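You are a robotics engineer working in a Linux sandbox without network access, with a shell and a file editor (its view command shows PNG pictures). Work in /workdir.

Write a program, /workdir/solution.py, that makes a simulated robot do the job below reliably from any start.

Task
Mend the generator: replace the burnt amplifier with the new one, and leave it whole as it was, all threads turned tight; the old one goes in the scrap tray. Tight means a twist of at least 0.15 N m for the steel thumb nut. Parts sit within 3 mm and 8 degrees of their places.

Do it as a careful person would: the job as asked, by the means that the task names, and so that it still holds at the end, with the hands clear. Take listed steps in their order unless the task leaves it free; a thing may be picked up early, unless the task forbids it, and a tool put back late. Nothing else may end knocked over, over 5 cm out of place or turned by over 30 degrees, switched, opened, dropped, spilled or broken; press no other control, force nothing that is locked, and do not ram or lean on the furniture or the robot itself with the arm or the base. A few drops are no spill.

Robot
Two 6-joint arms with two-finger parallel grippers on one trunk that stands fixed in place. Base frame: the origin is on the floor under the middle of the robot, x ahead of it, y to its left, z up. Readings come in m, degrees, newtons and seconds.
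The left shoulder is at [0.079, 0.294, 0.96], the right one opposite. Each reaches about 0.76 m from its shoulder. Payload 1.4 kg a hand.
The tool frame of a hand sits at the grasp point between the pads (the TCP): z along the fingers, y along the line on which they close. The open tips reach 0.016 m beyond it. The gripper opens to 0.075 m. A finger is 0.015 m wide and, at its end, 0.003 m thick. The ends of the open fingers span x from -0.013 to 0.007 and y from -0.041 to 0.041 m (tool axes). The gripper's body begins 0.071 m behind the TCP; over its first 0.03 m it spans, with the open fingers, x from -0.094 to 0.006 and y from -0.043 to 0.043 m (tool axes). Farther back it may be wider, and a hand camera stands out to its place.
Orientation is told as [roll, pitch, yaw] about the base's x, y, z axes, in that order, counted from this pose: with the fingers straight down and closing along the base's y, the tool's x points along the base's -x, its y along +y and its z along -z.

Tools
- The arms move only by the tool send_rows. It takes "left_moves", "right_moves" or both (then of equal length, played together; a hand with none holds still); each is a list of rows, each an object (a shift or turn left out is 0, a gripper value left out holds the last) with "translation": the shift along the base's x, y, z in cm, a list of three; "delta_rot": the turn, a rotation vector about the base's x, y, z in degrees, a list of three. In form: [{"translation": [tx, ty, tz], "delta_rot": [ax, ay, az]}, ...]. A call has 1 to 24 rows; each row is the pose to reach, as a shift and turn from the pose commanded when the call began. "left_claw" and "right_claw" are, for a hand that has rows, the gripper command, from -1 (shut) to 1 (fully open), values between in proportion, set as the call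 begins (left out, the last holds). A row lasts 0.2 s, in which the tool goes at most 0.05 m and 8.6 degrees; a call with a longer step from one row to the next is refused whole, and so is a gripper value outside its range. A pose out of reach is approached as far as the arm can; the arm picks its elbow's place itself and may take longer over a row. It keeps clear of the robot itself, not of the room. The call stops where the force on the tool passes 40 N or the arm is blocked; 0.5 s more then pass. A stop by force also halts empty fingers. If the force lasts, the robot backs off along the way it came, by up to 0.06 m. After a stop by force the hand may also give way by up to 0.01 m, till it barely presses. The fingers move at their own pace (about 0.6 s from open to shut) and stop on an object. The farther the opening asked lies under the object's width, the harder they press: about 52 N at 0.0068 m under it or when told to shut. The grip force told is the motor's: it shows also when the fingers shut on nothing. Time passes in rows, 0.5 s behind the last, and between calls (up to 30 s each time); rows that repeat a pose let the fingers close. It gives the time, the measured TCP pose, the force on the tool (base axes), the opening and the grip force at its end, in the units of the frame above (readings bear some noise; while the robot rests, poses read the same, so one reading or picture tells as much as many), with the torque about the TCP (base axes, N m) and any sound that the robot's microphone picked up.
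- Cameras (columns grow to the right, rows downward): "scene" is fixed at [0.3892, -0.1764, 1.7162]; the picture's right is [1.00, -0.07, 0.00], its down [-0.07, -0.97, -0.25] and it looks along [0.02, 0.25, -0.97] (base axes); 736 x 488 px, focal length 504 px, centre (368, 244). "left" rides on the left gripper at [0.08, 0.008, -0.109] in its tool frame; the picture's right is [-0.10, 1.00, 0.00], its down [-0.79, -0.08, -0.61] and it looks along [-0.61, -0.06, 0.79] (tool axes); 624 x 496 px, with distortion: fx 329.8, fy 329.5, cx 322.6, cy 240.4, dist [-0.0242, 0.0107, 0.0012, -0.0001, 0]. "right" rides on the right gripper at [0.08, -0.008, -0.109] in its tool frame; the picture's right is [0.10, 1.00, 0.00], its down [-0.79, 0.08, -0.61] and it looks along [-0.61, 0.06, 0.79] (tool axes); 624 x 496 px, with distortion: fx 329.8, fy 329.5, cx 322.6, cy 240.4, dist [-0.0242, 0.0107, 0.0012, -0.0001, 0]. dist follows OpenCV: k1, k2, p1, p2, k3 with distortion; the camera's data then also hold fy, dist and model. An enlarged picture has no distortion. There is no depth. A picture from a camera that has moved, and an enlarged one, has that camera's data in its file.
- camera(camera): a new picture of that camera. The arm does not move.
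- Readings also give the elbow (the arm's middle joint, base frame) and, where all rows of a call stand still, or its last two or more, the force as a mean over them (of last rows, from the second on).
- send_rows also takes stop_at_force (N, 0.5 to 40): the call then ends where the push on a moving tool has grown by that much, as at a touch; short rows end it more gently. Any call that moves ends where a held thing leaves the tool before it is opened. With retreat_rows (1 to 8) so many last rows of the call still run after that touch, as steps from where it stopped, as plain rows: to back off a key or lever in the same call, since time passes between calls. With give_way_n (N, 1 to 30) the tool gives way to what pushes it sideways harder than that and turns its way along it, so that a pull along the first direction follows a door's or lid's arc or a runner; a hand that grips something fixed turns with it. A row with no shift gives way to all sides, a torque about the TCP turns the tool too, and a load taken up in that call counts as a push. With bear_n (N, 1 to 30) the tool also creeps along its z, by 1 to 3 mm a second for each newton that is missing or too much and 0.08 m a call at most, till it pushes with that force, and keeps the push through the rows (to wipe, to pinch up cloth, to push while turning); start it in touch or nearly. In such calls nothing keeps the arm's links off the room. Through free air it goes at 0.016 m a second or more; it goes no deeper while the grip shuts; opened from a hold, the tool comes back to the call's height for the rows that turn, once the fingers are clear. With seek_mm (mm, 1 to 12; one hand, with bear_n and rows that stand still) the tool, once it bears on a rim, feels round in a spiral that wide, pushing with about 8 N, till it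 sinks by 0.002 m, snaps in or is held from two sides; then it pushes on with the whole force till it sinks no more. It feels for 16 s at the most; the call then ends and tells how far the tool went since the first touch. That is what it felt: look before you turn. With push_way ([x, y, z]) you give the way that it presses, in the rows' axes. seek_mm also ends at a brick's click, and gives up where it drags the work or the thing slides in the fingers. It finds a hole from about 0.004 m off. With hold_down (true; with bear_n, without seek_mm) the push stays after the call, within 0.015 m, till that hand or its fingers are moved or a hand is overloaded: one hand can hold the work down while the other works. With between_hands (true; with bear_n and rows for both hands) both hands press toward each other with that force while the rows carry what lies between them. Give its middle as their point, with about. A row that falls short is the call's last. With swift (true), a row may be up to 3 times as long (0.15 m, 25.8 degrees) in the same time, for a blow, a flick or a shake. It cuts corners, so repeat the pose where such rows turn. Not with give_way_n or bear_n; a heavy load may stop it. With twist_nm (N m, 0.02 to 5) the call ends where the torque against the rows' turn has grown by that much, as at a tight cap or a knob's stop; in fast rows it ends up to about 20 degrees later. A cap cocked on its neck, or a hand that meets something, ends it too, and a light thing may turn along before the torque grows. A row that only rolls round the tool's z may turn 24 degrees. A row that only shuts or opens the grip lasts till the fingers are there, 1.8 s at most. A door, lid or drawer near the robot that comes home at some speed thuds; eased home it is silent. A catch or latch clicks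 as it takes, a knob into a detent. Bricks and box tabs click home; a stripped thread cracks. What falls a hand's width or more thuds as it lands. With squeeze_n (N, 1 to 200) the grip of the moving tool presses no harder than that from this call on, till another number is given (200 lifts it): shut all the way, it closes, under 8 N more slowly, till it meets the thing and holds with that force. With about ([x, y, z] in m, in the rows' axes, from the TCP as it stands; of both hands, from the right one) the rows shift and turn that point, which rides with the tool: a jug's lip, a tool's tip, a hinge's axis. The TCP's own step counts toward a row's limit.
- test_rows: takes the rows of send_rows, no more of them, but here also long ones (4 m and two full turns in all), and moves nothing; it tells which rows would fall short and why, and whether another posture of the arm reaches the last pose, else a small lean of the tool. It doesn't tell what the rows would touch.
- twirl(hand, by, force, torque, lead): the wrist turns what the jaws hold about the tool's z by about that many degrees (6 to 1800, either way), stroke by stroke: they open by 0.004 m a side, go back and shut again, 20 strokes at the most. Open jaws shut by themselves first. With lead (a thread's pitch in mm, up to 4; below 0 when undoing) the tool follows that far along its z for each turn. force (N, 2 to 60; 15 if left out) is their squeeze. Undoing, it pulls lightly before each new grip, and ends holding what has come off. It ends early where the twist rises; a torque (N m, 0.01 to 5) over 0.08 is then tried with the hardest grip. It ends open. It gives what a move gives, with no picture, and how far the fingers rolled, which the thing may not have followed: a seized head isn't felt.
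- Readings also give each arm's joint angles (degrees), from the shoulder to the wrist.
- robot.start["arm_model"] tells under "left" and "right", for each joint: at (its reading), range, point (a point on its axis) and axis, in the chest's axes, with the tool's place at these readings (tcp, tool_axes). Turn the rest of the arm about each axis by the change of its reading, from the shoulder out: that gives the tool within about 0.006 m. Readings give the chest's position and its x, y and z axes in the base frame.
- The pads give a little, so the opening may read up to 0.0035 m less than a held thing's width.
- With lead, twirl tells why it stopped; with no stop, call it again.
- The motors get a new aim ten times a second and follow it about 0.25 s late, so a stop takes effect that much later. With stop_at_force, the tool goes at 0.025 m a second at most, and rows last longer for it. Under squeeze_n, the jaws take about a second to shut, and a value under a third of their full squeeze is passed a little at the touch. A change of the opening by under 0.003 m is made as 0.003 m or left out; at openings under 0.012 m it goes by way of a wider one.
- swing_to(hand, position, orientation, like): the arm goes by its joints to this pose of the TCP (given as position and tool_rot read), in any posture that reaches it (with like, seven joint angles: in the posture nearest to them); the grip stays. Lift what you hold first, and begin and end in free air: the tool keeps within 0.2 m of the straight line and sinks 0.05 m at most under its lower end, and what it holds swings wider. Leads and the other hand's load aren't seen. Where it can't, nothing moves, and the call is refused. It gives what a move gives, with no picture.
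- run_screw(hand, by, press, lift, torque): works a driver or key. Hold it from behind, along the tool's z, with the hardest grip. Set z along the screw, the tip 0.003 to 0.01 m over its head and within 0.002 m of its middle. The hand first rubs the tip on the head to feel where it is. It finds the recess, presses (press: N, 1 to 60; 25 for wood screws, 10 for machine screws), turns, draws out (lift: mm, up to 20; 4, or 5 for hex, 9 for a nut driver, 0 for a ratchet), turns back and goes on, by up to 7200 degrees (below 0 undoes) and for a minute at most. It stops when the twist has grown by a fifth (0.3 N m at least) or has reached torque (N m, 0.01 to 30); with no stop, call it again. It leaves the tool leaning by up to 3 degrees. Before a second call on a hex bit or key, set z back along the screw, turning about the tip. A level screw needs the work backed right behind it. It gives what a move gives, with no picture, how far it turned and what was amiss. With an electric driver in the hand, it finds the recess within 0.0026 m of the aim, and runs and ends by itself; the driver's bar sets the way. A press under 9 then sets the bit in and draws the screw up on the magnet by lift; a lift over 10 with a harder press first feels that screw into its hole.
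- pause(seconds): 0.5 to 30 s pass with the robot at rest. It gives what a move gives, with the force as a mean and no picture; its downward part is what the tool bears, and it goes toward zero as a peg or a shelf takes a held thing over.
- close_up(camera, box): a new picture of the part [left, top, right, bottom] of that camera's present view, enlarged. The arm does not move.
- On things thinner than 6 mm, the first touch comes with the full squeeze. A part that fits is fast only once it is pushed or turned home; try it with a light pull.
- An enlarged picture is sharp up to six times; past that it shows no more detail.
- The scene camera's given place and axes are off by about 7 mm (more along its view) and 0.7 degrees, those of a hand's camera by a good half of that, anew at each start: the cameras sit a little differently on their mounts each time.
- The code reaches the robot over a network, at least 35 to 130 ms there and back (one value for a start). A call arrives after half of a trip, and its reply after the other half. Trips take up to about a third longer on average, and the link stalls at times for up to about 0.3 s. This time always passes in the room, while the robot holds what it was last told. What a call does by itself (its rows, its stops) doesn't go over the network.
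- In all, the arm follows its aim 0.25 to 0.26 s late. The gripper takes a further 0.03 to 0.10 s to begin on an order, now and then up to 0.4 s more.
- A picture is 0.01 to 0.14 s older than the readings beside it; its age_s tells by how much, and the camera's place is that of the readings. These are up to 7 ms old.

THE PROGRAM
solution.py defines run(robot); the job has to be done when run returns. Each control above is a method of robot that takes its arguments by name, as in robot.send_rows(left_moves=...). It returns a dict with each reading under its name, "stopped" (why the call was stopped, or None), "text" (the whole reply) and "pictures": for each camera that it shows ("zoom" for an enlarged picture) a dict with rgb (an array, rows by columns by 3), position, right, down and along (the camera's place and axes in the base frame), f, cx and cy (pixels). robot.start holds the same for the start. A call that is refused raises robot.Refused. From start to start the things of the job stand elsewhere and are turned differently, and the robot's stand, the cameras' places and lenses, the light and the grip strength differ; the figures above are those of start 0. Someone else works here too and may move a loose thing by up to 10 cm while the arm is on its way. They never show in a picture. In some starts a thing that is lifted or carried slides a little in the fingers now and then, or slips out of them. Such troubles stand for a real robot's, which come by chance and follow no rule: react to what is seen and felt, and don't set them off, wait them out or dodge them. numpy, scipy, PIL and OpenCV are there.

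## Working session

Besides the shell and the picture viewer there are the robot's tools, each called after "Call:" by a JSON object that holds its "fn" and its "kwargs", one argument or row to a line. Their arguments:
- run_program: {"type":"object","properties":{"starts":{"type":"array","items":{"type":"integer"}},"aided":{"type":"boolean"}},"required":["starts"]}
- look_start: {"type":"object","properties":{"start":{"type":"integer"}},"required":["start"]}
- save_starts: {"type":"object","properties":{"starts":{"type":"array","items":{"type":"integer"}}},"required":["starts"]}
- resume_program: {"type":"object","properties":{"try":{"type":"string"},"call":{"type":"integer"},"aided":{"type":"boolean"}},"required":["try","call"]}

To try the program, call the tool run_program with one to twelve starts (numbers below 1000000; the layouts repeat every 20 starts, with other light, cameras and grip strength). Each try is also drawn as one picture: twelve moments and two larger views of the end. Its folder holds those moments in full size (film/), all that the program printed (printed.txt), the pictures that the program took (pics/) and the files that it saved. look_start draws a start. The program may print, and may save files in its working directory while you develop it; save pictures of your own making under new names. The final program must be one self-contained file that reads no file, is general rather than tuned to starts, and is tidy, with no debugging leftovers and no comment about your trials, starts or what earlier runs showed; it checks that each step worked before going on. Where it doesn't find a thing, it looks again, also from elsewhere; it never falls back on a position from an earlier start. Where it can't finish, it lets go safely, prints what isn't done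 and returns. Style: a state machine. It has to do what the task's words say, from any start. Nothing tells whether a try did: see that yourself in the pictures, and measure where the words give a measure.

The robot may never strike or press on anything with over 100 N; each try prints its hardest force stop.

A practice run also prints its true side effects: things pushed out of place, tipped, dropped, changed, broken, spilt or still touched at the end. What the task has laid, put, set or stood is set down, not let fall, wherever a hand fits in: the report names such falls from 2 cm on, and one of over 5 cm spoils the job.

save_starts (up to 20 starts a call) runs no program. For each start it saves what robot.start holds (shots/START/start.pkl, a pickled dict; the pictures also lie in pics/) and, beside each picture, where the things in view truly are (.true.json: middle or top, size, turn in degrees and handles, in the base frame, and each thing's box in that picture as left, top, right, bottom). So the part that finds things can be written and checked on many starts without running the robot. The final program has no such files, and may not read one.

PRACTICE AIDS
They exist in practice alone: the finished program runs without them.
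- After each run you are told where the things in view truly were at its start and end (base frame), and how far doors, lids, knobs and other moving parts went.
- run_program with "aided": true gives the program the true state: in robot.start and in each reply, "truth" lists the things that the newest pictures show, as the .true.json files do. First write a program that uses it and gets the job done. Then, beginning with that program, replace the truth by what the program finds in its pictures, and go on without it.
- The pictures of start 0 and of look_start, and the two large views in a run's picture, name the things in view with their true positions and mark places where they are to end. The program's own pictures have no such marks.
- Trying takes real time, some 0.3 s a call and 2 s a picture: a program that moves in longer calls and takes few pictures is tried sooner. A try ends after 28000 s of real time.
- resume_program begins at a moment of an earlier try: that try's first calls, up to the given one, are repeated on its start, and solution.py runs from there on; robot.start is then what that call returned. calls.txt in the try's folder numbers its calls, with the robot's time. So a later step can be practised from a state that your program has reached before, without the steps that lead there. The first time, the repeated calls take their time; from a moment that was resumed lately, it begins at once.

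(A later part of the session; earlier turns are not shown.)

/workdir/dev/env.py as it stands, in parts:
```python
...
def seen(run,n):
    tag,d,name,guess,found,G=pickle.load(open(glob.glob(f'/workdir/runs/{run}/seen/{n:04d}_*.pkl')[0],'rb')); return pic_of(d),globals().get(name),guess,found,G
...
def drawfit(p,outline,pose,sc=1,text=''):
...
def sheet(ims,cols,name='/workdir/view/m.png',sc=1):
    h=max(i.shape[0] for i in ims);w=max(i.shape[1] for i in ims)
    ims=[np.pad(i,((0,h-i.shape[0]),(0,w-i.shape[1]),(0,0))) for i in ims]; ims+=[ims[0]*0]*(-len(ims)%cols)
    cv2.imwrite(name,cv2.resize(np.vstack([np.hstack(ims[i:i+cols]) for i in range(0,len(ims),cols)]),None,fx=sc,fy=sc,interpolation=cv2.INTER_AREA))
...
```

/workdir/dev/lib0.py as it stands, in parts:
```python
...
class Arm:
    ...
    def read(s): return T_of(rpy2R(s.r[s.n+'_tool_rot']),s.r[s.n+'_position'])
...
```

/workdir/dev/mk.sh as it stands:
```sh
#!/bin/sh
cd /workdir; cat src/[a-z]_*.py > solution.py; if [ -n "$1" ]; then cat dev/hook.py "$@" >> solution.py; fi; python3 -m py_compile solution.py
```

```bash
cd /workdir && dev/mk.sh && cat dev/hook.py dev/env.py dev/anyview.py dev/z5.py
```

```text
# ===================== development harness (not part of the solution) =====================
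import pickle, os, sys, time, traceback, glob, io
np.set_printoptions(precision=1,suppress=True,linewidth=220)
ROBOT=None; DEPTH=[0]; DETAIL=set(); STOP_AT=None; PICS=[]; KEEP_PICS=True
def log(*a):
    with open('log.txt','a') as f: print(f'#{ROBOT.n:<4d}{ROBOT.t:5.0f}s'+' '*DEPTH[0] if ROBOT else '',*a,file=f)
class Proxy:
    def __init__(s,robot,n=0):
        s._r=robot; s.start=robot.start; s.Refused=robot.Refused; s.n=n; s.t=0; s.truth={}; s.last=None
    def __getattr__(s,k):
        if k.startswith('_'): raise AttributeError(k)
        f=getattr(s._r,k)
        def g(**kw):
            r=f(**kw); s.n+=1; s.t=r.get('time',s.t); s.last=r
            if r.get('truth'):
                s.truth={}
                for t in r['truth']:
                    if 'centre' in t: s.truth.setdefault(t['name'],[]).append(t)
            if k=='send_rows':
                x=[l for l in r['text'].split('\n') if 'out of reach' in l or not l.startswith(('left','right','time','chest','stops so far')) and l.strip()]
                if x: log('!!',' | '.join(x)[:200])
            return r
        return g
def six(T,ref=np.eye(4)): return gap(invert(ref)@T,np.eye(4))
def G(): return JOB.bench.generator.pose if JOB.bench.generator.pose is not None else np.eye(4)
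def where(arm):
    T=invert(G())@arm.pose; t=arm.held
    s=f"hand{T[:3,3]} y{yaw_of(T):.0f} l{lean_of(T):.0f} F{arm.force} Mz{arm.torque[2]:.2f} op{arm.opening:.1f}"
    if t is not None and getattr(t,'seat',None) is not None:
        g=six(arm.pose@t.grip,JOB.bench.seat_of(t))
        if length(g[:3])<45:
            P=invert(JOB.bench.seat_of(t))@arm.pose@t.grip; s+=f' part{g[:3]} tilt{P[:2,2]*57.3} y{yaw_of(P):.1f}'
    return s
def tru(name,ref=None):
    ref=G() if ref is None else ref
    return [(np.round(carry(invert(ref),[np.array(t['centre'])*1000-MAT_LEVEL*UP])[0]).astype(int).tolist(),round(t['yaw']-float(yaw_of(ref))),t['tilt']) for t in ROBOT.truth.get(name,[])]
def brief(x):
    if isinstance(x,Arm): return x.side[0].upper()
    if isinstance(x,(Thing,Generator)): return x.name
    if isinstance(x,np.ndarray) and x.shape==(4,4): T=invert(G())@x; return f'G{T[:3,3].round().astype(int)}y{yaw_of(T):.0f}l{lean_of(T):.0f}'
    if isinstance(x,np.ndarray) and x.size<=6: return str(x)
    if isinstance(x,tuple): return '('+','.join(brief(v) for v in x)+')'
    if isinstance(x,(bool,np.bool_,int,str,State,type(None))): return str(x)
    if isinstance(x,float): return f'{x:.1f}'
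    return '.'
def wrap(cls,name,before=False,after=None):
    f=getattr(cls,name)
    def g(self,*a,**k):
        if before: log(name,*[brief(x) for x in a])
        DEPTH[0]+=before; t0=time.process_time()
        try: r=f(self,*a,**k)
        finally: DEPTH[0]-=before
        if after:
            s=after(self,r,*a,**k)
            if s: log(name+':',s)
        return r
    setattr(cls,name,g)
for n in ('take','insert','unscrew','screw_down','shift_generator','lay','pull_out','fit_part'): wrap(Hands,n,True)
for n in ('find','inspect'): wrap(Bench,n,True)
wrap(Hands,'rescue',True)
def part_place(arm): t=arm.held; return (invert(G())@arm.pose@t.grip)[:3,3]-t.seat
wrap(Hands,'push_home',after=lambda s,r,arm,*a:f'{r} {part_place(arm)}')
_sight=Bench.sight
def sight(self,arm,*a,**k):
    g=self.generator.pose; p=_sight(self,arm,*a,**k); f=sys._getframe(2)
    if self.generator.pose is not g: log('generator moved',six(self.generator.pose,g)[[0,1,5]])
    if f.f_code.co_name=='insert' and 'landing' in f.f_locals and arm.held is not None and part_place(arm)[2]<arm.held.kind.entry+1.5: log('trial',f.f_locals['trial'],'land',f.f_locals['landing'],'rest',part_place(arm))
    return p
Bench.sight=sight
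wrap(Arm,'ease',after=lambda s,r,pose,step=3,force=None:f'miss{r} sag{s.sag} F{s.force}' if force is None and length(r)>4 else None)
wrap(Hands,'shut_on',after=lambda s,r,arm,*a,**k:None if any(f.name=='regrip' for f in traceback.extract_stack()) else where(arm))
wrap(Planner,'taking',after=lambda s,r,t,*a:f'{r[0].side} yaw{yaw_of(r[2]):.0f} lean{lean_of(r[2]):.0f}')
wrap(Bench,'measure',after=lambda s,r,look,t,guess,*a:f'{t.name} {r} m={LAST[0].matched:.2f} s={LAST[0].seen:.2f} G{six(LAST[0].pose,G())} d{(LAST[0].pose-guess)[:3,3]}')
wrap(Bench,'regard',after=lambda s,r,arm:f'{r} m={LAST[0].matched:.2f} s={LAST[0].seen:.2f} grip{arm.held.grip[:3,3]} tilt{arm.held.grip[:2,2]*57.3} moved{gap(LAST[0].pose,LAST[1])}')
TRUE={'cover':'generator cover','knob':'ribbed knob','nut':'steel thumb nut','amplifier':'amplifier'}
def rel(t):
    c=ROBOT.truth.get('generator case')
    return tru(TRUE[t.name.split()[-1]],level(np.array(c[0]['centre'])*1000*(1,1,0),c[0]['yaw'])) if c else ''
wrap(Bench,'offset_of',after=lambda s,r,arm,t:f'{t.name} {r} m={LAST[0].matched:.2f} s={LAST[0].seen:.2f} true {rel(t)}')
wrap(Hands,'stroke',after=lambda s,r,arm,nut,by,*a,**k:f'{by:.0f} {r} rise{nut.rise:.1f} '+where(arm).split(' part')[0] if k or 'strokes' in DETAIL else None)
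wrap(Arm,'send',after=lambda s,r,*a,**k:where(s) if any(f.name in DETAIL for f in traceback.extract_stack()) and not any(f.name in('take','lay') and f.name not in DETAIL for f in traceback.extract_stack()) else None)
LAST=[None,None]
_match=Bench.match
def match(self,picture,kind,guess,doubt,*a):
    f=_match(self,picture,kind,guess,doubt,*a); LAST[:]=f,guess
    if KEEP_PICS: keep_pic('match',picture,kind,guess,f)
    return f
Bench.match=match
def keep_pic(tag,picture,kind=None,guess=None,found=None):
    name=next((k for k,v in globals().items() if v is kind and k.isupper()),None)
    d=dict(picture.__dict__); d['image']=np.clip(d['image'].round(),0,255).astype(np.uint8)
    os.makedirs('seen',exist_ok=True); pickle.dump((tag,d,name,guess,found and found.pose,G()),open(f'seen/{ROBOT.n:04d}_{tag}.pkl','wb'))
_chart=Bench.chart
def chart(self,picture): keep_pic('chart',picture); _chart(self,picture)
Bench.chart=chart
_learn=Arm.learn
def learn(self,seen):
    g=gap(seen,self.pose); _learn(self,seen)
    if self.looks<=3 or length(g[:3])>2.5 or length(g[3:])>1: log(f'sight {self.side[0]} surprise',g,where(self) if self.held else '')
Arm.learn=learn
class Out(pickle.Pickler):
    def persistent_id(s,o):
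        if isinstance(o,Proxy): return 'ROBOT'
        if isinstance(o,State): return 'State.'+o.name
        if isinstance(o,(type,Kind)):
            return next((k for k,v in globals().items() if v is o and (isinstance(o,Kind) or o in (Job,Bench,Hands,Planner,Arm,Thing,Generator,Picture))),None)
class In(pickle.Unpickler):
    def persistent_load(s,k): return eval(k)
def checkpoint(tag):
    b=JOB.bench; saved=[(p,p.image,p.hidden) for p in [b.overview]+[a.whole_view for a in b.arms] if p is not None]
    for p,_,_ in saved: p.image=p.hidden=None
    with open(f'ck_{ROBOT.n}.pkl','wb') as f: Out(f).dump((ROBOT.n,JOB))
    for p,i,h in saved: p.image,p.hidden=i,h
    log('=====',tag)
class Halt(Exception): pass
_recover=Job.recover
def recover(self):
    checkpoint(self.state.name)
    if self.state.name==STOP_AT: raise Halt()
    _recover(self)
Job.recover=recover
for n in ('unscrew','screw_down','fit_part'):
    def mk(n,f):
        def g(self,t):
            if not os.path.exists(f'ck_{ROBOT.n}.pkl'): checkpoint(n+' '+t.name)
            return f(self,t)
        return g
    setattr(Hands,n,mk(n,getattr(Hands,n)))
_print=print
def print(*a,**k):
    if 'file' not in k: log('PRINT',*a)
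    _print(*a,**k)
RESUME=None
_free=Hands.free
def free(self,arm):
    t=arm.held; _free(self,arm)
    log('free',t.name,'fallen',t.fallen,'fitted',t.fitted,brief(t.pose))
Hands.free=free
_rescue=Hands.rescue
def rescue(self,t):
    self.bench.scene(); log('TRUTH',t.name,tru(TRUE[t.name.split()[-1]])); _rescue(self,t)
Hands.rescue=rescue
def begin(robot):
    global ROBOT,JOB
    ROBOT=Proxy(robot)
    if RESUME: ROBOT.n,JOB=In(open('/workdir/runs/'+RESUME,'rb')).load()
    else: JOB=Job(ROBOT)
    return JOB
def run(robot):
    try: begin(robot).run(); checkpoint('END')
    except Halt: pass
    except Exception: log(traceback.format_exc())
import glob
for f in sorted(glob.glob('/workdir/src/[a-z]_*.py')): exec(compile(open(f).read(),f,'exec'))
import pickle,os,sys,time
np.set_printoptions(precision=1,suppress=True,linewidth=220)
def pic_of(d):
    p=Picture.__new__(Picture); p.__dict__.update(d); p.image=p.image.astype(np.float32); return p
def seen(run,n):
    tag,d,name,guess,found,G=pickle.load(open(glob.glob(f'/workdir/runs/{run}/seen/{n:04d}_*.pkl')[0],'rb')); return pic_of(d),globals().get(name),guess,found,G
class In(pickle.Unpickler):
    def persistent_load(s,k): return None if k=='ROBOT' else eval(k)
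def ck(run,n=None):
    n=n if n is not None else max(int(f.split('_')[-1][:-4]) for f in glob.glob(f'/workdir/runs/{run}/ck_*.pkl'))
    return In(open(f'/workdir/runs/{run}/ck_{n}.pkl','rb')).load()[1]
def drawfit(p,outline,pose,sc=1,text=''):
    im=np.clip((p.image[...,::-1]/255)**.7*255,0,255).astype(np.uint8).copy(); im[p.hidden>0]//=2
    im=cv2.resize(im,None,fx=sc,fy=sc)
    if outline is not None:
      e=outline(carry(invert(pose),p.pose[None,:3,3])[0]); g=max(1,.25*p.focal[0]/length(p.pose[:3,3]-pose[:3,3]))
      m,a,f=trace_edges(p,pose,e,2*g); px=p.pixels(carry(pose,e[:,:3])); r=((px-m)*a).sum(1)
      for u,ok,rr in zip(px,f,r):
        if abs(u).max()<3000: cv2.circle(im,tuple(np.round(((u+.5)*sc-.5)*16).astype(int)),24,(0,255,0) if ok and abs(rr)<g else (0,0,255),-1,cv2.LINE_AA,4)
    cv2.putText(im,text,(4,20),0,.7,(0,255,255),2,cv2.LINE_AA)
    return im
def sheet(ims,cols,name='/workdir/view/m.png',sc=1):
    h=max(i.shape[0] for i in ims);w=max(i.shape[1] for i in ims)
    ims=[np.pad(i,((0,h-i.shape[0]),(0,w-i.shape[1]),(0,0))) for i in ims]; ims+=[ims[0]*0]*(-len(ims)%cols)
    cv2.imwrite(name,cv2.resize(np.vstack([np.hstack(ims[i:i+cols]) for i in range(0,len(ims),cols)]),None,fx=sc,fy=sc,interpolation=cv2.INTER_AREA))
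def rectified(p,ref,z,half=30,s=8):
    g=(np.arange(int(2*half*s))+.5)/s-half
    P=np.stack(np.broadcast_arrays(g[None,:],-g[:,None],float(z)),-1)
    im=np.clip((p.colours(p.pixels(carry(ref,P)))[...,::-1]/255)**.6*255,0,255).astype(np.uint8).copy()
    for k in range(-int(half//5)*5,int(half)+1,5):
        q=int((k+half)*s); im[q-1:q,::6]=(0,255,255); im[::6,q-1:q]=(0,255,255)
    return im
def drawmap(b,text=''):
    im=np.repeat((60+120*b.bare)[...,None],3,2).astype(np.uint8)
    for t in b.standing(): im[b.footprint(t.pose,t.kind.size)]=(0,0,255) if t is b.new else (0,160,255) if t is b.tray else (200,160,0)
    im=cv2.resize(im[::-1],None,fx=1.6,fy=1.6,interpolation=cv2.INTER_NEAREST); cv2.putText(im,text,(4,20),0,.7,(0,255,255),2); return im
def contour(eye, radius, low, high, colour, rims=False):
    """The edges that bound a cylinder as seen from the eye; with rims, also the near half of the face in view."""
    facing = np.arctan2(eye[1], eye[0])
    aside = np.arccos(radius / max(length(eye[:2]), radius))
    normals = [np.array([np.cos(angle), np.sin(angle), 0]) for angle in (facing - aside, facing + aside)]
    count = round((high - low) / 1.6 * length(eye[:2]) / length(eye))
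    rows = [line(radius * normal + low * UP, radius * normal + high * UP, normal, colour, count) for normal in normals]
    for height, way in ((low, -1), (high, 1)):
        rim = ring((0, 0, height), radius, colour, round(3.6 * radius))
        flank_shows, face_shows = rim[:, 3:6] @ eye > radius, way * (eye[2] - height) > 0
        rim[:, 5] = way
        rows.append(rim[(flank_shows != face_shows) | (rims and face_shows)])
    return np.vstack(rows)


def fallen_knob_outline(eye):
    rows, slope = [contour(eye, KR, 0, KH, DARK)], (eye[2] - 8) / length(eye)
    if slope > 0.1:
        rows.append(knob_outline(eye))
    if slope < -0.3:
        rows.append(ring((0, 0, 0), KB, DARK, 14))
    return np.vstack(rows)


def fallen_nut_outline(eye):
    hub, slope = contour(eye, HR, 0, HH, ANY, True), (eye[2] - 7) / length(eye)
    past_disc = hub[:, :2] + (eye - hub[:, :3])[:, :2] * np.maximum((HH - hub[:, 2:3]) / (eye[2] - hub[:, 2:3]), 0)
    rows = [contour(eye, NR, HH, 14, ANY, True), hub[(eye[2] < HH) | (length(past_disc, axis=1) > NR)]]
    if abs(slope) > 0.3:
        rows.append(ring((0, 0, 14 * (slope > 0)), 2.8, DARK, 14))
    return np.vstack(rows)
KR,KH,KB,HR,HH,NR=10.6,14.3,3,6.2,4,12.25
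RESUME='033_start58/ck_162.pkl'
def truth_near(name,p):
    ts=ROBOT.truth.get(name,[])
    return min(ts,key=lambda t:length(np.array(t['centre'][:2])*1000-p[:2])) if ts else None
def drop(J,thing,at,way):
    b,H=J.bench,J.hands
    arm=H.take(thing); yaw=yaw_of(arm.pose); p=carry(G(),[(*at,TRAVEL_HEIGHT)])[0]; w=turn((yaw_of(G())+way)*UP)[:,0]
    arm.travel(hand_down(p-60*w,yaw))
    rows=[arm.aim(hand_down(p+k*w,yaw)) for k in (-50,-30,-10,5,20,35)]
    arm.send([arm.command]*1+rows[:1]); 
    try: arm.send(rows[1:],thing.kind.width+12)
    except Trouble as e: pass
    thing.pose=level(p*(1,1,0),yaw_of(arm.pose@thing.grip)); arm.held=thing.grip=None; thing.fallen=True
    return arm
def portray(J,arm,thing,tag):
    b=J.bench; name=TRUE[thing.name.split()[-1]] if thing is not b.burnt else 'burnt amplifier'
    arm.travel(b.vantage(arm,thing.pose[:3,3],170,0),opening=70); b.view(arm); t=truth_near(name,thing.pose[:3,3])
    if t is None: b.scene(); t=truth_near(name,thing.pose[:3,3])
    c=np.array(t['centre'])*1000-MAT_LEVEL*UP; log('DROP',tag,thing.name,carry(invert(G()),[c])[0],t['yaw'],t['tilt'],'from',carry(invert(G()),[thing.pose[:3,3]])[0])
    for h,sw in ((125,0),(165,50),(165,-50)):
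        with suppress(Trouble):
            arm.travel(b.vantage(arm,c,h+40*(thing is b.cover),sw),opening=70)
            keep_pic('whole',b.view(arm),thing.kind,level(c),None); keep_pic('zoom',b.view(arm,carry(level(c-10*UP),box_corners(np.add(thing.kind.size,(24,24,10))))),thing.kind,level(c),None)
def run(robot):
    J=begin(robot); b=J.bench
    for thing,at,way in ((b.knobs[0],(-20,-52),-90),(b.knobs[1],(73,-20),0),(b.nuts[0],(-76,0),180),(b.nuts[1],(25,-50),-90),(b.new,(0,56),90)):
        try: arm=drop(J,thing,at,way); portray(J,arm,thing,'a')
        except Trouble as e: log('trouble',e)
    checkpoint('END')
```

Call:
{"fn": "run_program", "kwargs": {
  "starts": [60,61,62,63,64,65],
  "aided": false
}}

```text
start 60: the program ran to its end; ended at 1189 s after 596 calls; force stops 1, the hardest at 40 N; side effects: none; picture: runs/035_start60/film.png
truly, at the start (base frame, m): generator cover middle [0.407, 0.088, 0.79], turned -45.0 degrees; amplifier middle [0.575, 0.026, 0.756], turned -145.0 degrees; steel thumb nut middle [0.385, 0.149, 0.792], turned -45.0 degrees; steel thumb nut middle [0.467, 0.067, 0.792], turned -45.0 degrees; ribbed knob middle [0.366, 0.09, 0.794], turned -45.0 degrees; ribbed knob middle [0.408, 0.047, 0.794], turned -45.0 degrees; scrap tray top [0.557, -0.109, 0.75], turned -154.0 degrees; generator case middle [0.407, 0.088, 0.771], turned -45.0 degrees; repair work board middle [0.421, 0.103, 0.747], turned -45.0 degrees; scrap tray middle [0.557, -0.109, 0.758], turned 26.0 degrees; generator leaflet middle [0.643, 0.302, 0.873], turned -52.0 degrees
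truly, at the end (base frame, m): generator cover middle [0.41, 0.09, 0.79], turned -45.0 degrees; steel thumb nut middle [0.387, 0.151, 0.792], turned -30.0 degrees; steel thumb nut middle [0.47, 0.069, 0.792], turned 141.0 degrees; ribbed knob middle [0.368, 0.091, 0.794], turned -45.0 degrees; ribbed knob middle [0.411, 0.049, 0.794], turned -45.0 degrees; burnt amplifier middle [0.543, -0.111, 0.76], turned -64.0 degrees; scrap tray top [0.557, -0.109, 0.75], turned -154.0 degrees; folded club t-shirt middle [0.232, 0.567, 0.771], turned -44.0 degrees; folded club t-shirt middle [0.235, 0.576, 0.75], turned -46.0 degrees
Trouble in 'bring the generator within reach': the left arm stopped: stopped in row 10 (left hand): the held thing left the tool; the commanded pose is now the measured one.
Trouble in 'plug in the new amplifier': the left arm stopped: stopped in row 8 (left hand): the force on the tool passed its limit at 40 N (the readings are from after the stop); the commanded pose is now the measured one.
The generator is mended.

start 61: the program ran to its end; ended at 973 s after 459 calls; force stops 0; side effects: none; picture: runs/035_start61/film.png
truly, at the start (base frame, m): generator cover middle [0.371, 0.124, 0.79], turned -45.0 degrees; amplifier middle [0.327, 0.243, 0.756], turned -16.0 degrees; steel thumb nut middle [0.35, 0.185, 0.792], turned -45.0 degrees; steel thumb nut middle [0.432, 0.103, 0.792], turned -45.0 degrees; ribbed knob middle [0.33, 0.125, 0.794], turned -45.0 degrees; ribbed knob middle [0.373, 0.083, 0.794], turned -45.0 degrees; scrap tray top [0.54, 0.059, 0.75], turned -150.0 degrees; generator case middle [0.371, 0.124, 0.771], turned -45.0 degrees; repair work board middle [0.385, 0.138, 0.747], turned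 -45.0 degrees; generator leaflet middle [0.53, 0.404, 0.873], turned -40.0 degrees; scrap tray middle [0.54, 0.059, 0.758], turned 30.0 degrees; folded club t-shirt middle [0.196, 0.602, 0.771], turned -44.0 degrees; folded club t-shirt middle [0.199, 0.612, 0.75], turned -46.0 degrees
truly, at the end (base frame, m): generator cover middle [0.371, 0.121, 0.79], turned -47.0 degrees; steel thumb nut middle [0.351, 0.183, 0.792], turned -31.0 degrees; steel thumb nut middle [0.431, 0.098, 0.792], turned -63.0 degrees; ribbed knob middle [0.329, 0.124, 0.794], turned -61.0 degrees; ribbed knob middle [0.371, 0.08, 0.794], turned -45.0 degrees; burnt amplifier middle [0.542, 0.065, 0.76], turned 90.0 degrees; scrap tray top [0.54, 0.059, 0.75], turned -150.0 degrees; folded club t-shirt middle [0.196, 0.602, 0.771], turned -44.0 degrees; generator leaflet middle [0.53, 0.404, 0.873], turned -40.0 degrees; generator case middle [0.37, 0.121, 0.771], turned -47.0 degrees; repair work board middle [0.385, 0.138, 0.747], turned -45.0 degrees
Trouble in 'push the knobs on': the pitch knob has been moved.
The generator is mended.

start 62: the program ran to its end; ended at 932 s after 443 calls; force stops 0; side effects: none; picture: runs/035_start62/film.png
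truly, at the start (base frame, m): generator cover middle [0.336, 0.088, 0.79], turned -45.0 degrees; amplifier middle [0.431, -0.111, 0.756], turned 12.0 degrees; steel thumb nut middle [0.315, 0.149, 0.792], turned -45.0 degrees; steel thumb nut middle [0.397, 0.067, 0.792], turned -45.0 degrees; ribbed knob middle [0.295, 0.09, 0.794], turned -45.0 degrees; ribbed knob middle [0.337, 0.047, 0.794], turned -45.0 degrees; scrap tray top [0.488, 0.024, 0.75], turned 19.0 degrees; generator case middle [0.336, 0.088, 0.771], turned -45.0 degrees; generator leaflet middle [0.487, 0.379, 0.873], turned -43.0 degrees; repair work board middle [0.35, 0.103, 0.747], turned -45.0 degrees; scrap tray middle [0.488, 0.024, 0.758], turned -161.0 degrees; folded club t-shirt middle [0.161, 0.567, 0.771], turned -44.0 degrees; folded club t-shirt middle [0.164, 0.576, 0.75], turned -46.0 degrees
truly, at the end (base frame, m): generator cover middle [0.335, 0.088, 0.79], turned -46.0 degrees; steel thumb nut middle [0.314, 0.15, 0.792], turned 30.0 degrees; steel thumb nut middle [0.395, 0.066, 0.792], turned 54.0 degrees; ribbed knob middle [0.293, 0.091, 0.794], turned -45.0 degrees; ribbed knob middle [0.335, 0.048, 0.794], turned -45.0 degrees; burnt amplifier middle [0.477, 0.019, 0.76], turned -131.0 degrees; scrap tray top [0.488, 0.024, 0.75], turned 19.0 degrees; folded club t-shirt middle [0.161, 0.567, 0.771], turned -44.0 degrees; folded club t-shirt middle [0.164, 0.576, 0.75], turned -46.0 degrees; generator leaflet middle [0.487, 0.379, 0.873], turned -43.0 degrees; generator case middle [0.334, 0.089, 0.771], turned -46.0 degrees; repair work board middle [0.35, 0.103, 0.747], turned -45.0 degrees
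Trouble in 'push the knobs on': the volume knob has been moved.
The generator is mended.

start 63: the program ran to its end; ended at 2400 s after 955 calls; force stops 0; side effects: none; picture: runs/035_start63/film.png
truly, at the start (base frame, m): generator cover middle [0.477, 0.159, 0.79], turned -45.0 degrees; amplifier middle [0.472, 0.028, 0.756], turned 95.0 degrees; steel thumb nut middle [0.456, 0.22, 0.792], turned -45.0 degrees; steel thumb nut middle [0.538, 0.138, 0.792], turned -45.0 degrees; ribbed knob middle [0.436, 0.161, 0.794], turned -45.0 degrees; ribbed knob middle [0.479, 0.118, 0.794], turned -45.0 degrees; scrap tray top [0.686, 0.007, 0.75], turned 135.0 degrees; generator case middle [0.477, 0.159, 0.771], turned -45.0 degrees; repair work board middle [0.491, 0.173, 0.747], turned -45.0 degrees; generator leaflet middle [0.704, 0.376, 0.873], turned -40.0 degrees
truly, at the end (base frame, m): generator cover middle [0.442, 0.182, 0.79], turned -40.0 degrees; steel thumb nut middle [0.415, 0.242, 0.792], turned -8.0 degrees; steel thumb nut middle [0.504, 0.167, 0.792], turned 113.0 degrees; ribbed knob middle [0.496, 0.263, 0.754], turned -45.0 degrees; ribbed knob middle [0.542, 0.216, 0.754], turned -45.0 degrees; burnt amplifier middle [0.682, 0.015, 0.76], turned -15.0 degrees; scrap tray top [0.686, 0.007, 0.75], turned 135.0 degrees; folded club t-shirt middle [0.302, 0.638, 0.771], turned -44.0 degrees; folded club t-shirt middle [0.305, 0.647, 0.75], turned -46.0 degrees; generator case middle [0.442, 0.183, 0.771], turned -40.0 degrees
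Trouble in 'lay the burnt amplifier in the scrap tray': the burnt amplifier is not in the scrap tray.
Trouble in 'plug in the new amplifier': the fingers did not get round the new amplifier.
Trouble in 'turn the nuts on tight': the left arm stopped: stopped in row 6 (left hand): the held thing left the tool; the commanded pose is now the measured one.
Trouble in 'turn the nuts on tight': the left arm stopped: stopped in row 5 (left hand): the held thing left the tool; the commanded pose is now the measured one.
Trouble in 'turn the nuts on tight': the right nut is not at home.
Trouble in 'turn the nuts on tight': the fingers missed the right nut.
Trouble in 'turn the nuts on tight': the right nut does not get tight.
Trouble in 'turn the nuts on tight': the right nut does not get tight.
Trouble in 'turn the nuts on tight': the right nut does not get tight.
Trouble in 'turn the nuts on tight': the right nut does not get tight.
Not done: turn the nuts on tight; push the knobs on; put the generator back in its place.

start 64: the program ran to its end; ended at 1021 s after 489 calls; force stops 0; side effects: none; picture: runs/035_start64/film.png
truly, at the start (base frame, m): generator cover middle [0.477, 0.159, 0.79], turned -45.0 degrees; amplifier middle [0.482, 0.032, 0.756], turned 95.0 degrees; steel thumb nut middle [0.456, 0.22, 0.792], turned -45.0 degrees; steel thumb nut middle [0.538, 0.138, 0.792], turned -45.0 degrees; ribbed knob middle [0.436, 0.161, 0.794], turned -45.0 degrees; ribbed knob middle [0.479, 0.118, 0.794], turned -45.0 degrees; scrap tray top [0.611, 0.1, 0.75], turned -137.0 degrees; generator case middle [0.477, 0.159, 0.771], turned -45.0 degrees; repair work board middle [0.491, 0.173, 0.747], turned -45.0 degrees; scrap tray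 middle [0.611, 0.1, 0.758], turned 43.0 degrees
truly, at the end (base frame, m): generator cover middle [0.482, 0.159, 0.79], turned -47.0 degrees; steel thumb nut middle [0.461, 0.221, 0.792], turned -8.0 degrees; steel thumb nut middle [0.541, 0.137, 0.792], turned -39.0 degrees; ribbed knob middle [0.44, 0.162, 0.794], turned -43.0 degrees; ribbed knob middle [0.481, 0.119, 0.794], turned -45.0 degrees; burnt amplifier middle [0.605, 0.103, 0.76], turned -17.0 degrees; scrap tray top [0.611, 0.1, 0.75], turned -137.0 degrees; folded club t-shirt middle [0.302, 0.638, 0.771], turned -44.0 degrees; folded club t-shirt middle [0.305, 0.647, 0.75], turned -46.0 degrees; generator case middle [0.481, 0.16, 0.771], turned -46.0 degrees
The generator is mended.

start 65: the program ran to its end; ended at 1109 s after 541 calls; force stops 0; side effects: none; picture: runs/035_start65/film.png
truly, at the start (base frame, m): generator cover middle [0.407, 0.018, 0.79], turned -45.0 degrees; amplifier middle [0.464, -0.147, 0.756], turned -36.0 degrees; steel thumb nut middle [0.385, 0.078, 0.792], turned -45.0 degrees; steel thumb nut middle [0.467, -0.004, 0.792], turned -45.0 degrees; ribbed knob middle [0.366, 0.019, 0.794], turned -45.0 degrees; ribbed knob middle [0.408, -0.023, 0.794], turned -45.0 degrees; scrap tray top [0.615, -0.134, 0.75], turned 135.0 degrees; generator case middle [0.407, 0.018, 0.771], turned -45.0 degrees; repair work board middle [0.421, 0.032, 0.747], turned -45.0 degrees; generator leaflet middle [0.619, 0.282, 0.873], turned -41.0 degrees; folded club t-shirt middle [0.232, 0.496, 0.771], turned -44.0 degrees; scrap tray middle [0.615, -0.134, 0.758], turned -45.0 degrees; folded club t-shirt middle [0.235, 0.506, 0.75], turned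 -46.0 degrees
truly, at the end (base frame, m): generator cover middle [0.415, 0.025, 0.79], turned -44.0 degrees; steel thumb nut middle [0.393, 0.085, 0.792], turned 8.0 degrees; steel thumb nut middle [0.476, 0.004, 0.792], turned -38.0 degrees; ribbed knob middle [0.374, 0.025, 0.794], turned -44.0 degrees; ribbed knob middle [0.417, -0.016, 0.794], turned -45.0 degrees; burnt amplifier middle [0.616, -0.134, 0.76], turned -163.0 degrees; scrap tray top [0.615, -0.134, 0.75], turned 135.0 degrees
Trouble in 'put the cover on': the cover has been moved.
The generator is mended.
```

View /workdir/runs/035_start63/film.png

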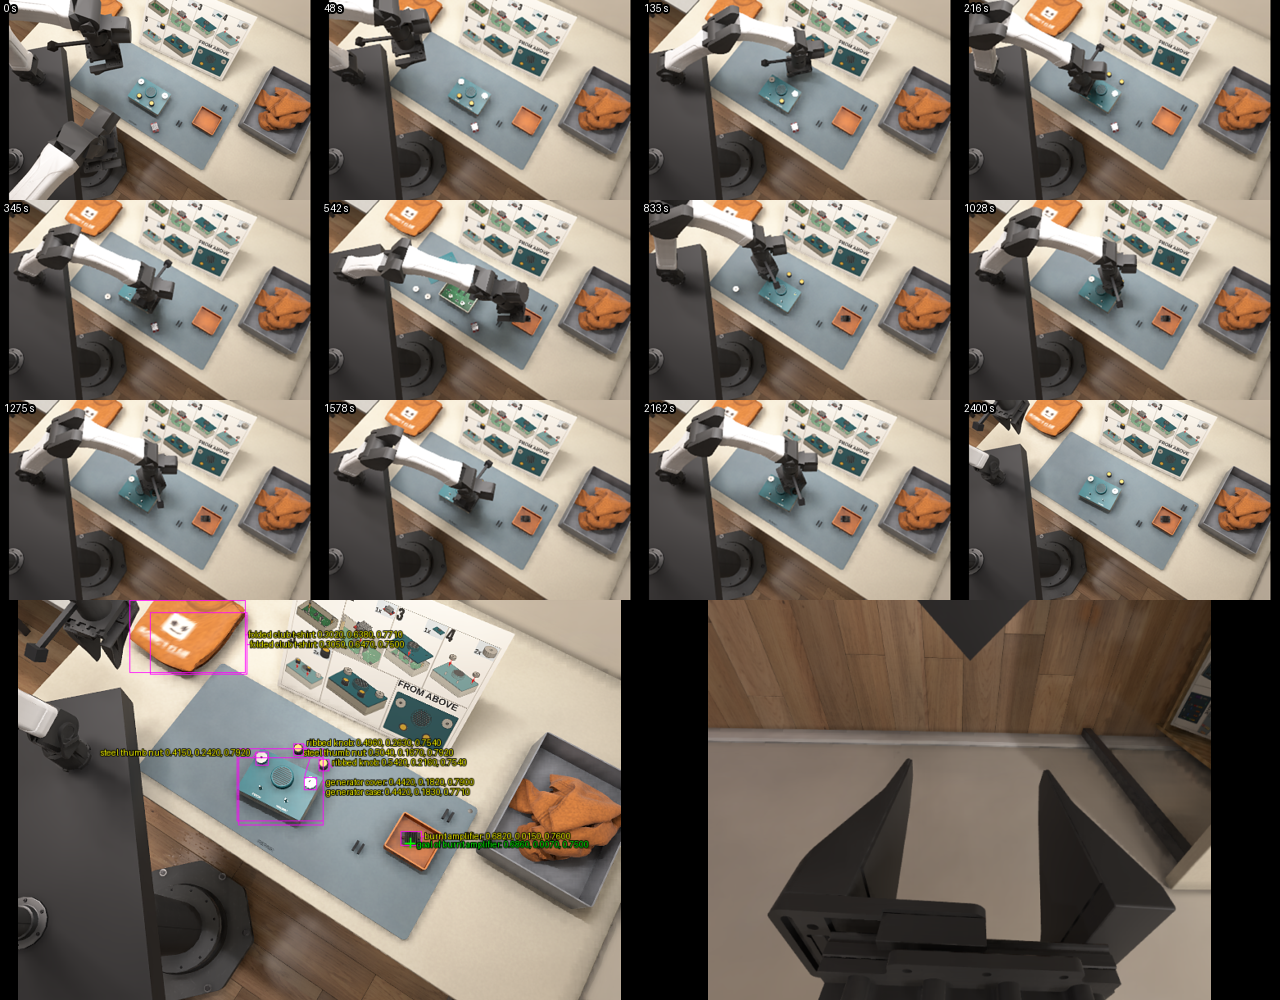

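```bash
cd /workdir && cp solution.py old/solution_035.py && ls runs/035_start63 | head; ls runs/035_start63/pics | wc -l; grep -n -i "stop" runs/035_start63/calls.txt | cut -c1-220 | head -30; sed -n 1,5p runs/035_start63/calls.txt | cut -c1-250
```

```text
calls.txt
film
film.png
pics
printed.txt
solution.py
542
1 0.1 s camera
2 0.9 s close_up
3 2.0 s close_up
4 4.9 s send_rows
5 7.8 s send_rows
```

```bash
cd /workdir/runs/035_start63 && awk '{printf "%s:%s:%s ", $1,int($2),substr($4,1,2)} END{print ""}' calls.txt | tr ' ' '\n' | sed -n 330,560p | tr '\n' ' '; echo; ls pics | grep png | sed -n 100,200p | tr '\n' ' '
```

```text
330:715:ca 331:718:se 332:720:se 333:721:se 334:723:se 335:723:ca 336:723:cl 337:729:se 338:731:se 339:731:ca 340:735:se 341:735:ca 342:736:se 343:739:se 344:745:se 345:745:ca 346:747:se 347:750:se 348:756:se 349:756:ca 350:757:se 351:760:se 352:766:se 353:767:ca 354:769:se 355:772:se 356:777:se 357:777:ca 358:779:se 359:782:se 360:788:se 361:788:ca 362:790:se 363:793:se 364:799:se 365:799:ca 366:800:se 367:803:se 368:809:se 369:809:ca 370:811:se 371:814:se 372:819:se 373:819:ca 374:821:se 375:825:se 376:830:se 377:831:ca 378:832:se 379:835:se 380:838:se 381:838:ca 382:841:se 383:842:se 384:846:se 385:847:se 386:848:se 387:850:se 388:850:ca 389:850:cl 390:853:se 391:853:ca 392:853:cl 393:857:se 394:857:cl 395:861:se 396:864:se 397:864:cl 398:865:se 399:866:se 400:868:se 401:869:se 402:869:ca 403:869:cl 404:871:se 405:871:ca 406:872:cl 407:877:se 408:877:cl 409:881:se 410:883:se 411:886:se 412:886:cl 413:888:se 414:891:se 415:893:se 416:894:se 417:900:se 418:900:cl 419:904:se 420:905:se 421:906:se 422:908:se 423:909:ca 424:909:cl 425:913:se 426:913:cl 427:915:se 428:918:se 429:920:se 430:924:se 431:924:cl 432:927:se 433:929:se 434:930:se 435:932:se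 436:933:se 437:935:se 438:935:ca 439:935:cl 440:937:se 441:937:ca 442:937:cl 443:941:se 444:941:cl 445:945:se 446:948:se 447:948:cl 448:949:se 449:954:se 450:955:cl 451:958:se 452:959:se 453:960:se 454:963:se 455:963:ca 456:963:cl 457:967:se 458:967:cl 459:970:se 460:972:se 461:976:se 462:976:cl 463:978:se 464:983:se 465:984:se 466:985:ca 467:985:cl 468:988:se 469:988:ca 470:990:se 471:993:se 472:993:ca 473:995:se 474:998:se 475:999:se 476:1000:se 477:1001:ca 478:1001:cl 479:1006:se 480:1008:se 481:1008:ca 482:1012:se 483:1015:se 484:1015:ca 485:1017:se 486:1018:se 487:1022:se 488:1022:ca 489:1026:se 490:1026:ca 491:1028:se 492:1031:se 493:1036:se 494:1036:ca 495:1039:se 496:1041:se 497:1044:se 498:1049:se 499:1049:ca 500:1051:se 501:1054:se 502:1060:se 503:1060:ca 504:1061:se 505:1064:se 506:1070:se 507:1070:ca 508:1072:se 509:1075:se 510:1080:se 511:1081:ca 512:1082:se 513:1085:se 514:1091:se 515:1091:ca 516:1093:se 517:1095:se 518:1098:se 519:1103:se 520:1103:ca 521:1105:se 522:1108:se 523:1114:se 524:1114:ca 525:1117:se 526:1118:se 527:1124:se 528:1130:se 529:1130:ca 530:1132:se 531:1134:se 532:1139:se 533:1145:se 534:1145:ca 535:1147:se 536:1152:se 537:1158:se 538:1158:ca 539:1160:se 540:1165:se 541:1171:se 542:1171:ca 543:1172:se 544:1177:se 545:1183:se 546:1183:ca 547:1185:se 548:1190:se 549:1196:se 550:1196:ca 551:1198:se 552:1202:se 553:1208:se 554:1208:ca 555:1210:se 556:1215:se 557:1220:se 558:1221:ca 559:1222:se 560:1228:se 
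321_left.png 323_left.png 326_left.png 332_left.png 333_zoom.png 335_left.png 336_zoom.png 338_zoom.png 340_zoom.png 343_zoom.png 353_left.png 354_zoom.png 356_left.png 357_zoom.png 359_zoom.png 361_zoom.png 365_left.png 366_zoom.png 368_left.png 370_left.png 372_left.png 375_left.png 378_left.png 383_left.png 384_zoom.png 387_left.png 389_left.png 393_left.png 398_left.png 402_left.png 406_left.png 410_left.png 415_left.png 419_left.png 423_left.png 427_left.png 432_left.png 439_left.png 440_zoom.png 442_left.png 443_zoom.png 445_zoom.png 448_zoom.png 453_left.png 454_zoom.png 456_left.png 457_zoom.png 460_zoom.png 464_zoom.png 470_zoom.png 475_left.png 476_zoom.png 478_zoom.png 484_zoom.png 491_left.png 492_zoom.png 494_left.png 495_zoom.png 497_zoom.png 500_zoom.png 503_zoom.png 508_left.png 509_zoom.png 511_zoom.png 516_zoom.png 520_left.png 521_zoom.png 523_left.png 526_left.png 531_left.png 532_zoom.png 535_left.png 538_left.png 542_left.png 544_left.png 549_left.png 554_left.png 558_left.png 562_left.png 566_left.png 571_left.png 576_left.png 580_left.png 585_left.png 591_left.png 595_left.png 599_left.png 603_left.png 607_left.png 612_left.png 616_left.png 620_left.png 624_left.png 628_left.png 634_left.png 638_left.png 642_left.png 646_left.png 650_left.png 654_left.png 658_left.png 
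```

```bash
cd /workdir && cat > /tmp/m.py <<'E'
import cv2,sys,glob,numpy as np
run=sys.argv[1]; ns=sys.argv[3:]; cols=int(sys.argv[2]); ims=[]
for n in ns:
    f=glob.glob(f'/workdir/runs/{run}/pics/{int(n):03d}_*.png')[0]; im=cv2.resize(cv2.imread(f),(1280//cols,int(1280//cols*.795)),interpolation=cv2.INTER_AREA)
    im=np.clip((im/255.)**.7*255,0,255).astype(np.uint8); cv2.putText(im,n,(4,20),0,.7,(0,255,255),2); ims.append(im)
ims+=[ims[0]*0]*(-len(ims)%cols)
cv2.imwrite('/workdir/view/m.png',np.vstack([np.hstack(ims[i:i+cols]) for i in range(0,len(ims),cols)]))
E
cp /tmp/m.py dev/pm.py; python3 dev/pm.py 035_start63 5 443 448 454 457 460 464 470 476 478 484 492 495 497 500 503 509 511 516 521 523 526 532 538 585 658
```

```text
(no output)
```

View /workdir/view/m.png

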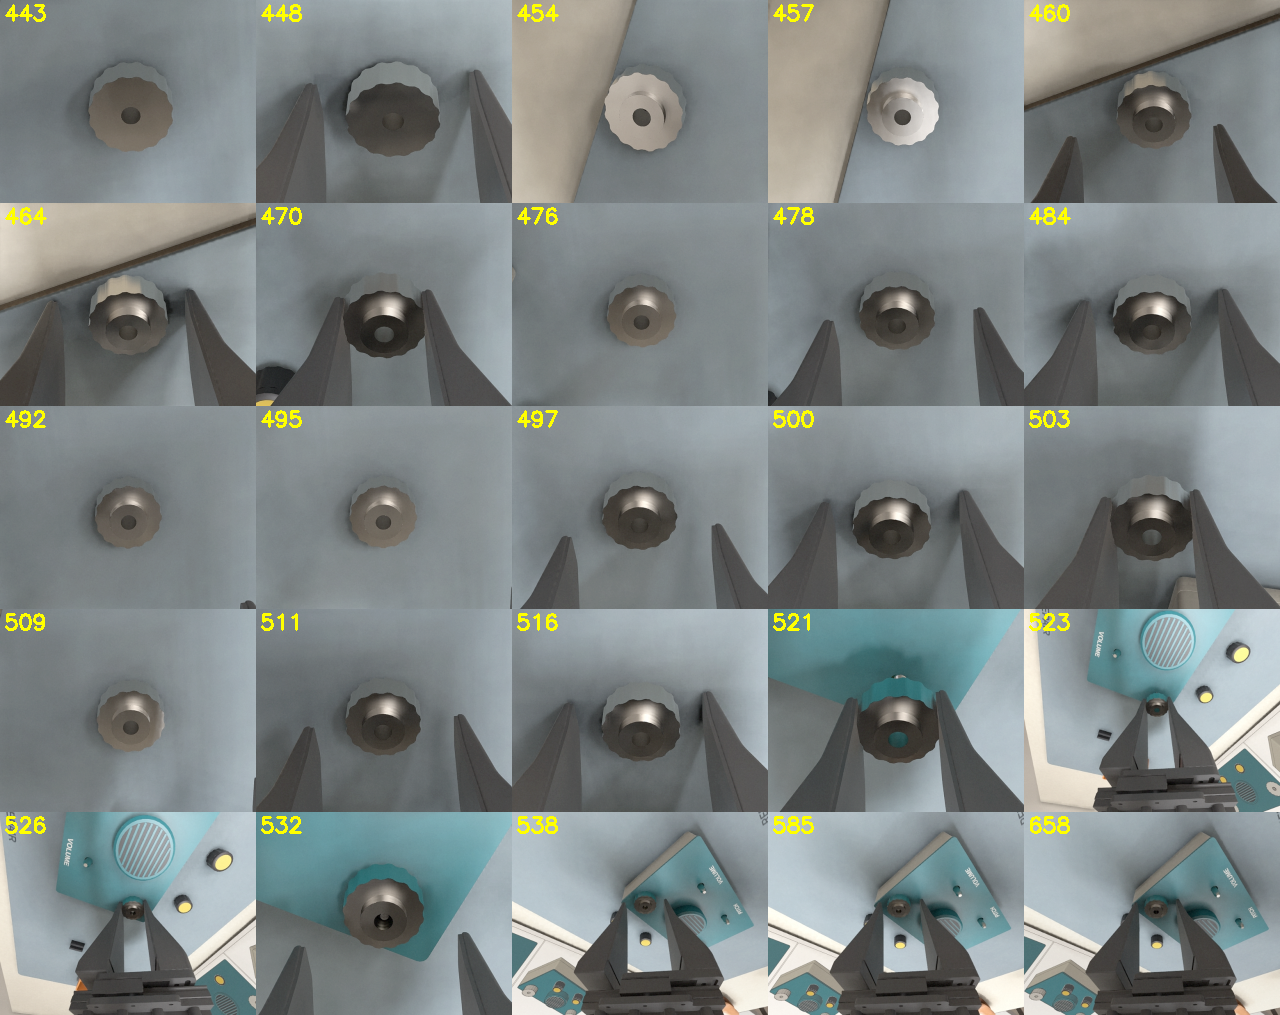

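```bash
cd /workdir && cat dev/sv.py; cat > /tmp/a.py <<'E'
exec(open('/workdir/dev/env.py').read())
ims=[]
for n in (177,178,181,184,199,200,203,206,221,222,225,228,243,244,247,250,268,269,272,275):
    p,k,g,f,G=seen('034_start58',n); ims.append(drawfit(p,None,None,1,str(n)))
sheet(ims,4,sc=.52)
E
python3 /tmp/a.py; grep DROP runs/034_start58/log.txt
```

```text
exec(open('/workdir/dev/env.py').read())
# sv.py RUN n n n ... : the fits of these calls
run=sys.argv[1]; ims=[]
for n in sys.argv[2:]:
    if '/' in n: run,n=n.split('/')
    p,k,g,f,G=seen(run,int(n)); ims.append(drawfit(p,k and k.outline,f,text=n))
c=min(len(ims),4 if len(ims)>6 else 3); sheet(ims,c,sc=min(1,1500/c/624))
#175   406s DROP a pitch knob [-66.1 -18.5  47. ] -141.0 180 from [-20. -52.   0.]
#197   436s DROP a volume knob [  1.8 -19.2  50. ] 167.0 90 from [ 73. -20.   0.]
#219   466s DROP a left nut [-52.7 -10.6  52. ] 67.0 90 from [-76.   0.   0.]
#241   497s DROP a right nut [ 44.9 -12.4  46. ] 66.0 180 from [ 25. -50.   0.]
#266   537s DROP a new amplifier [-25.1 -15.3  55. ] -161.0 30 from [ 0. 56.  0.]
```

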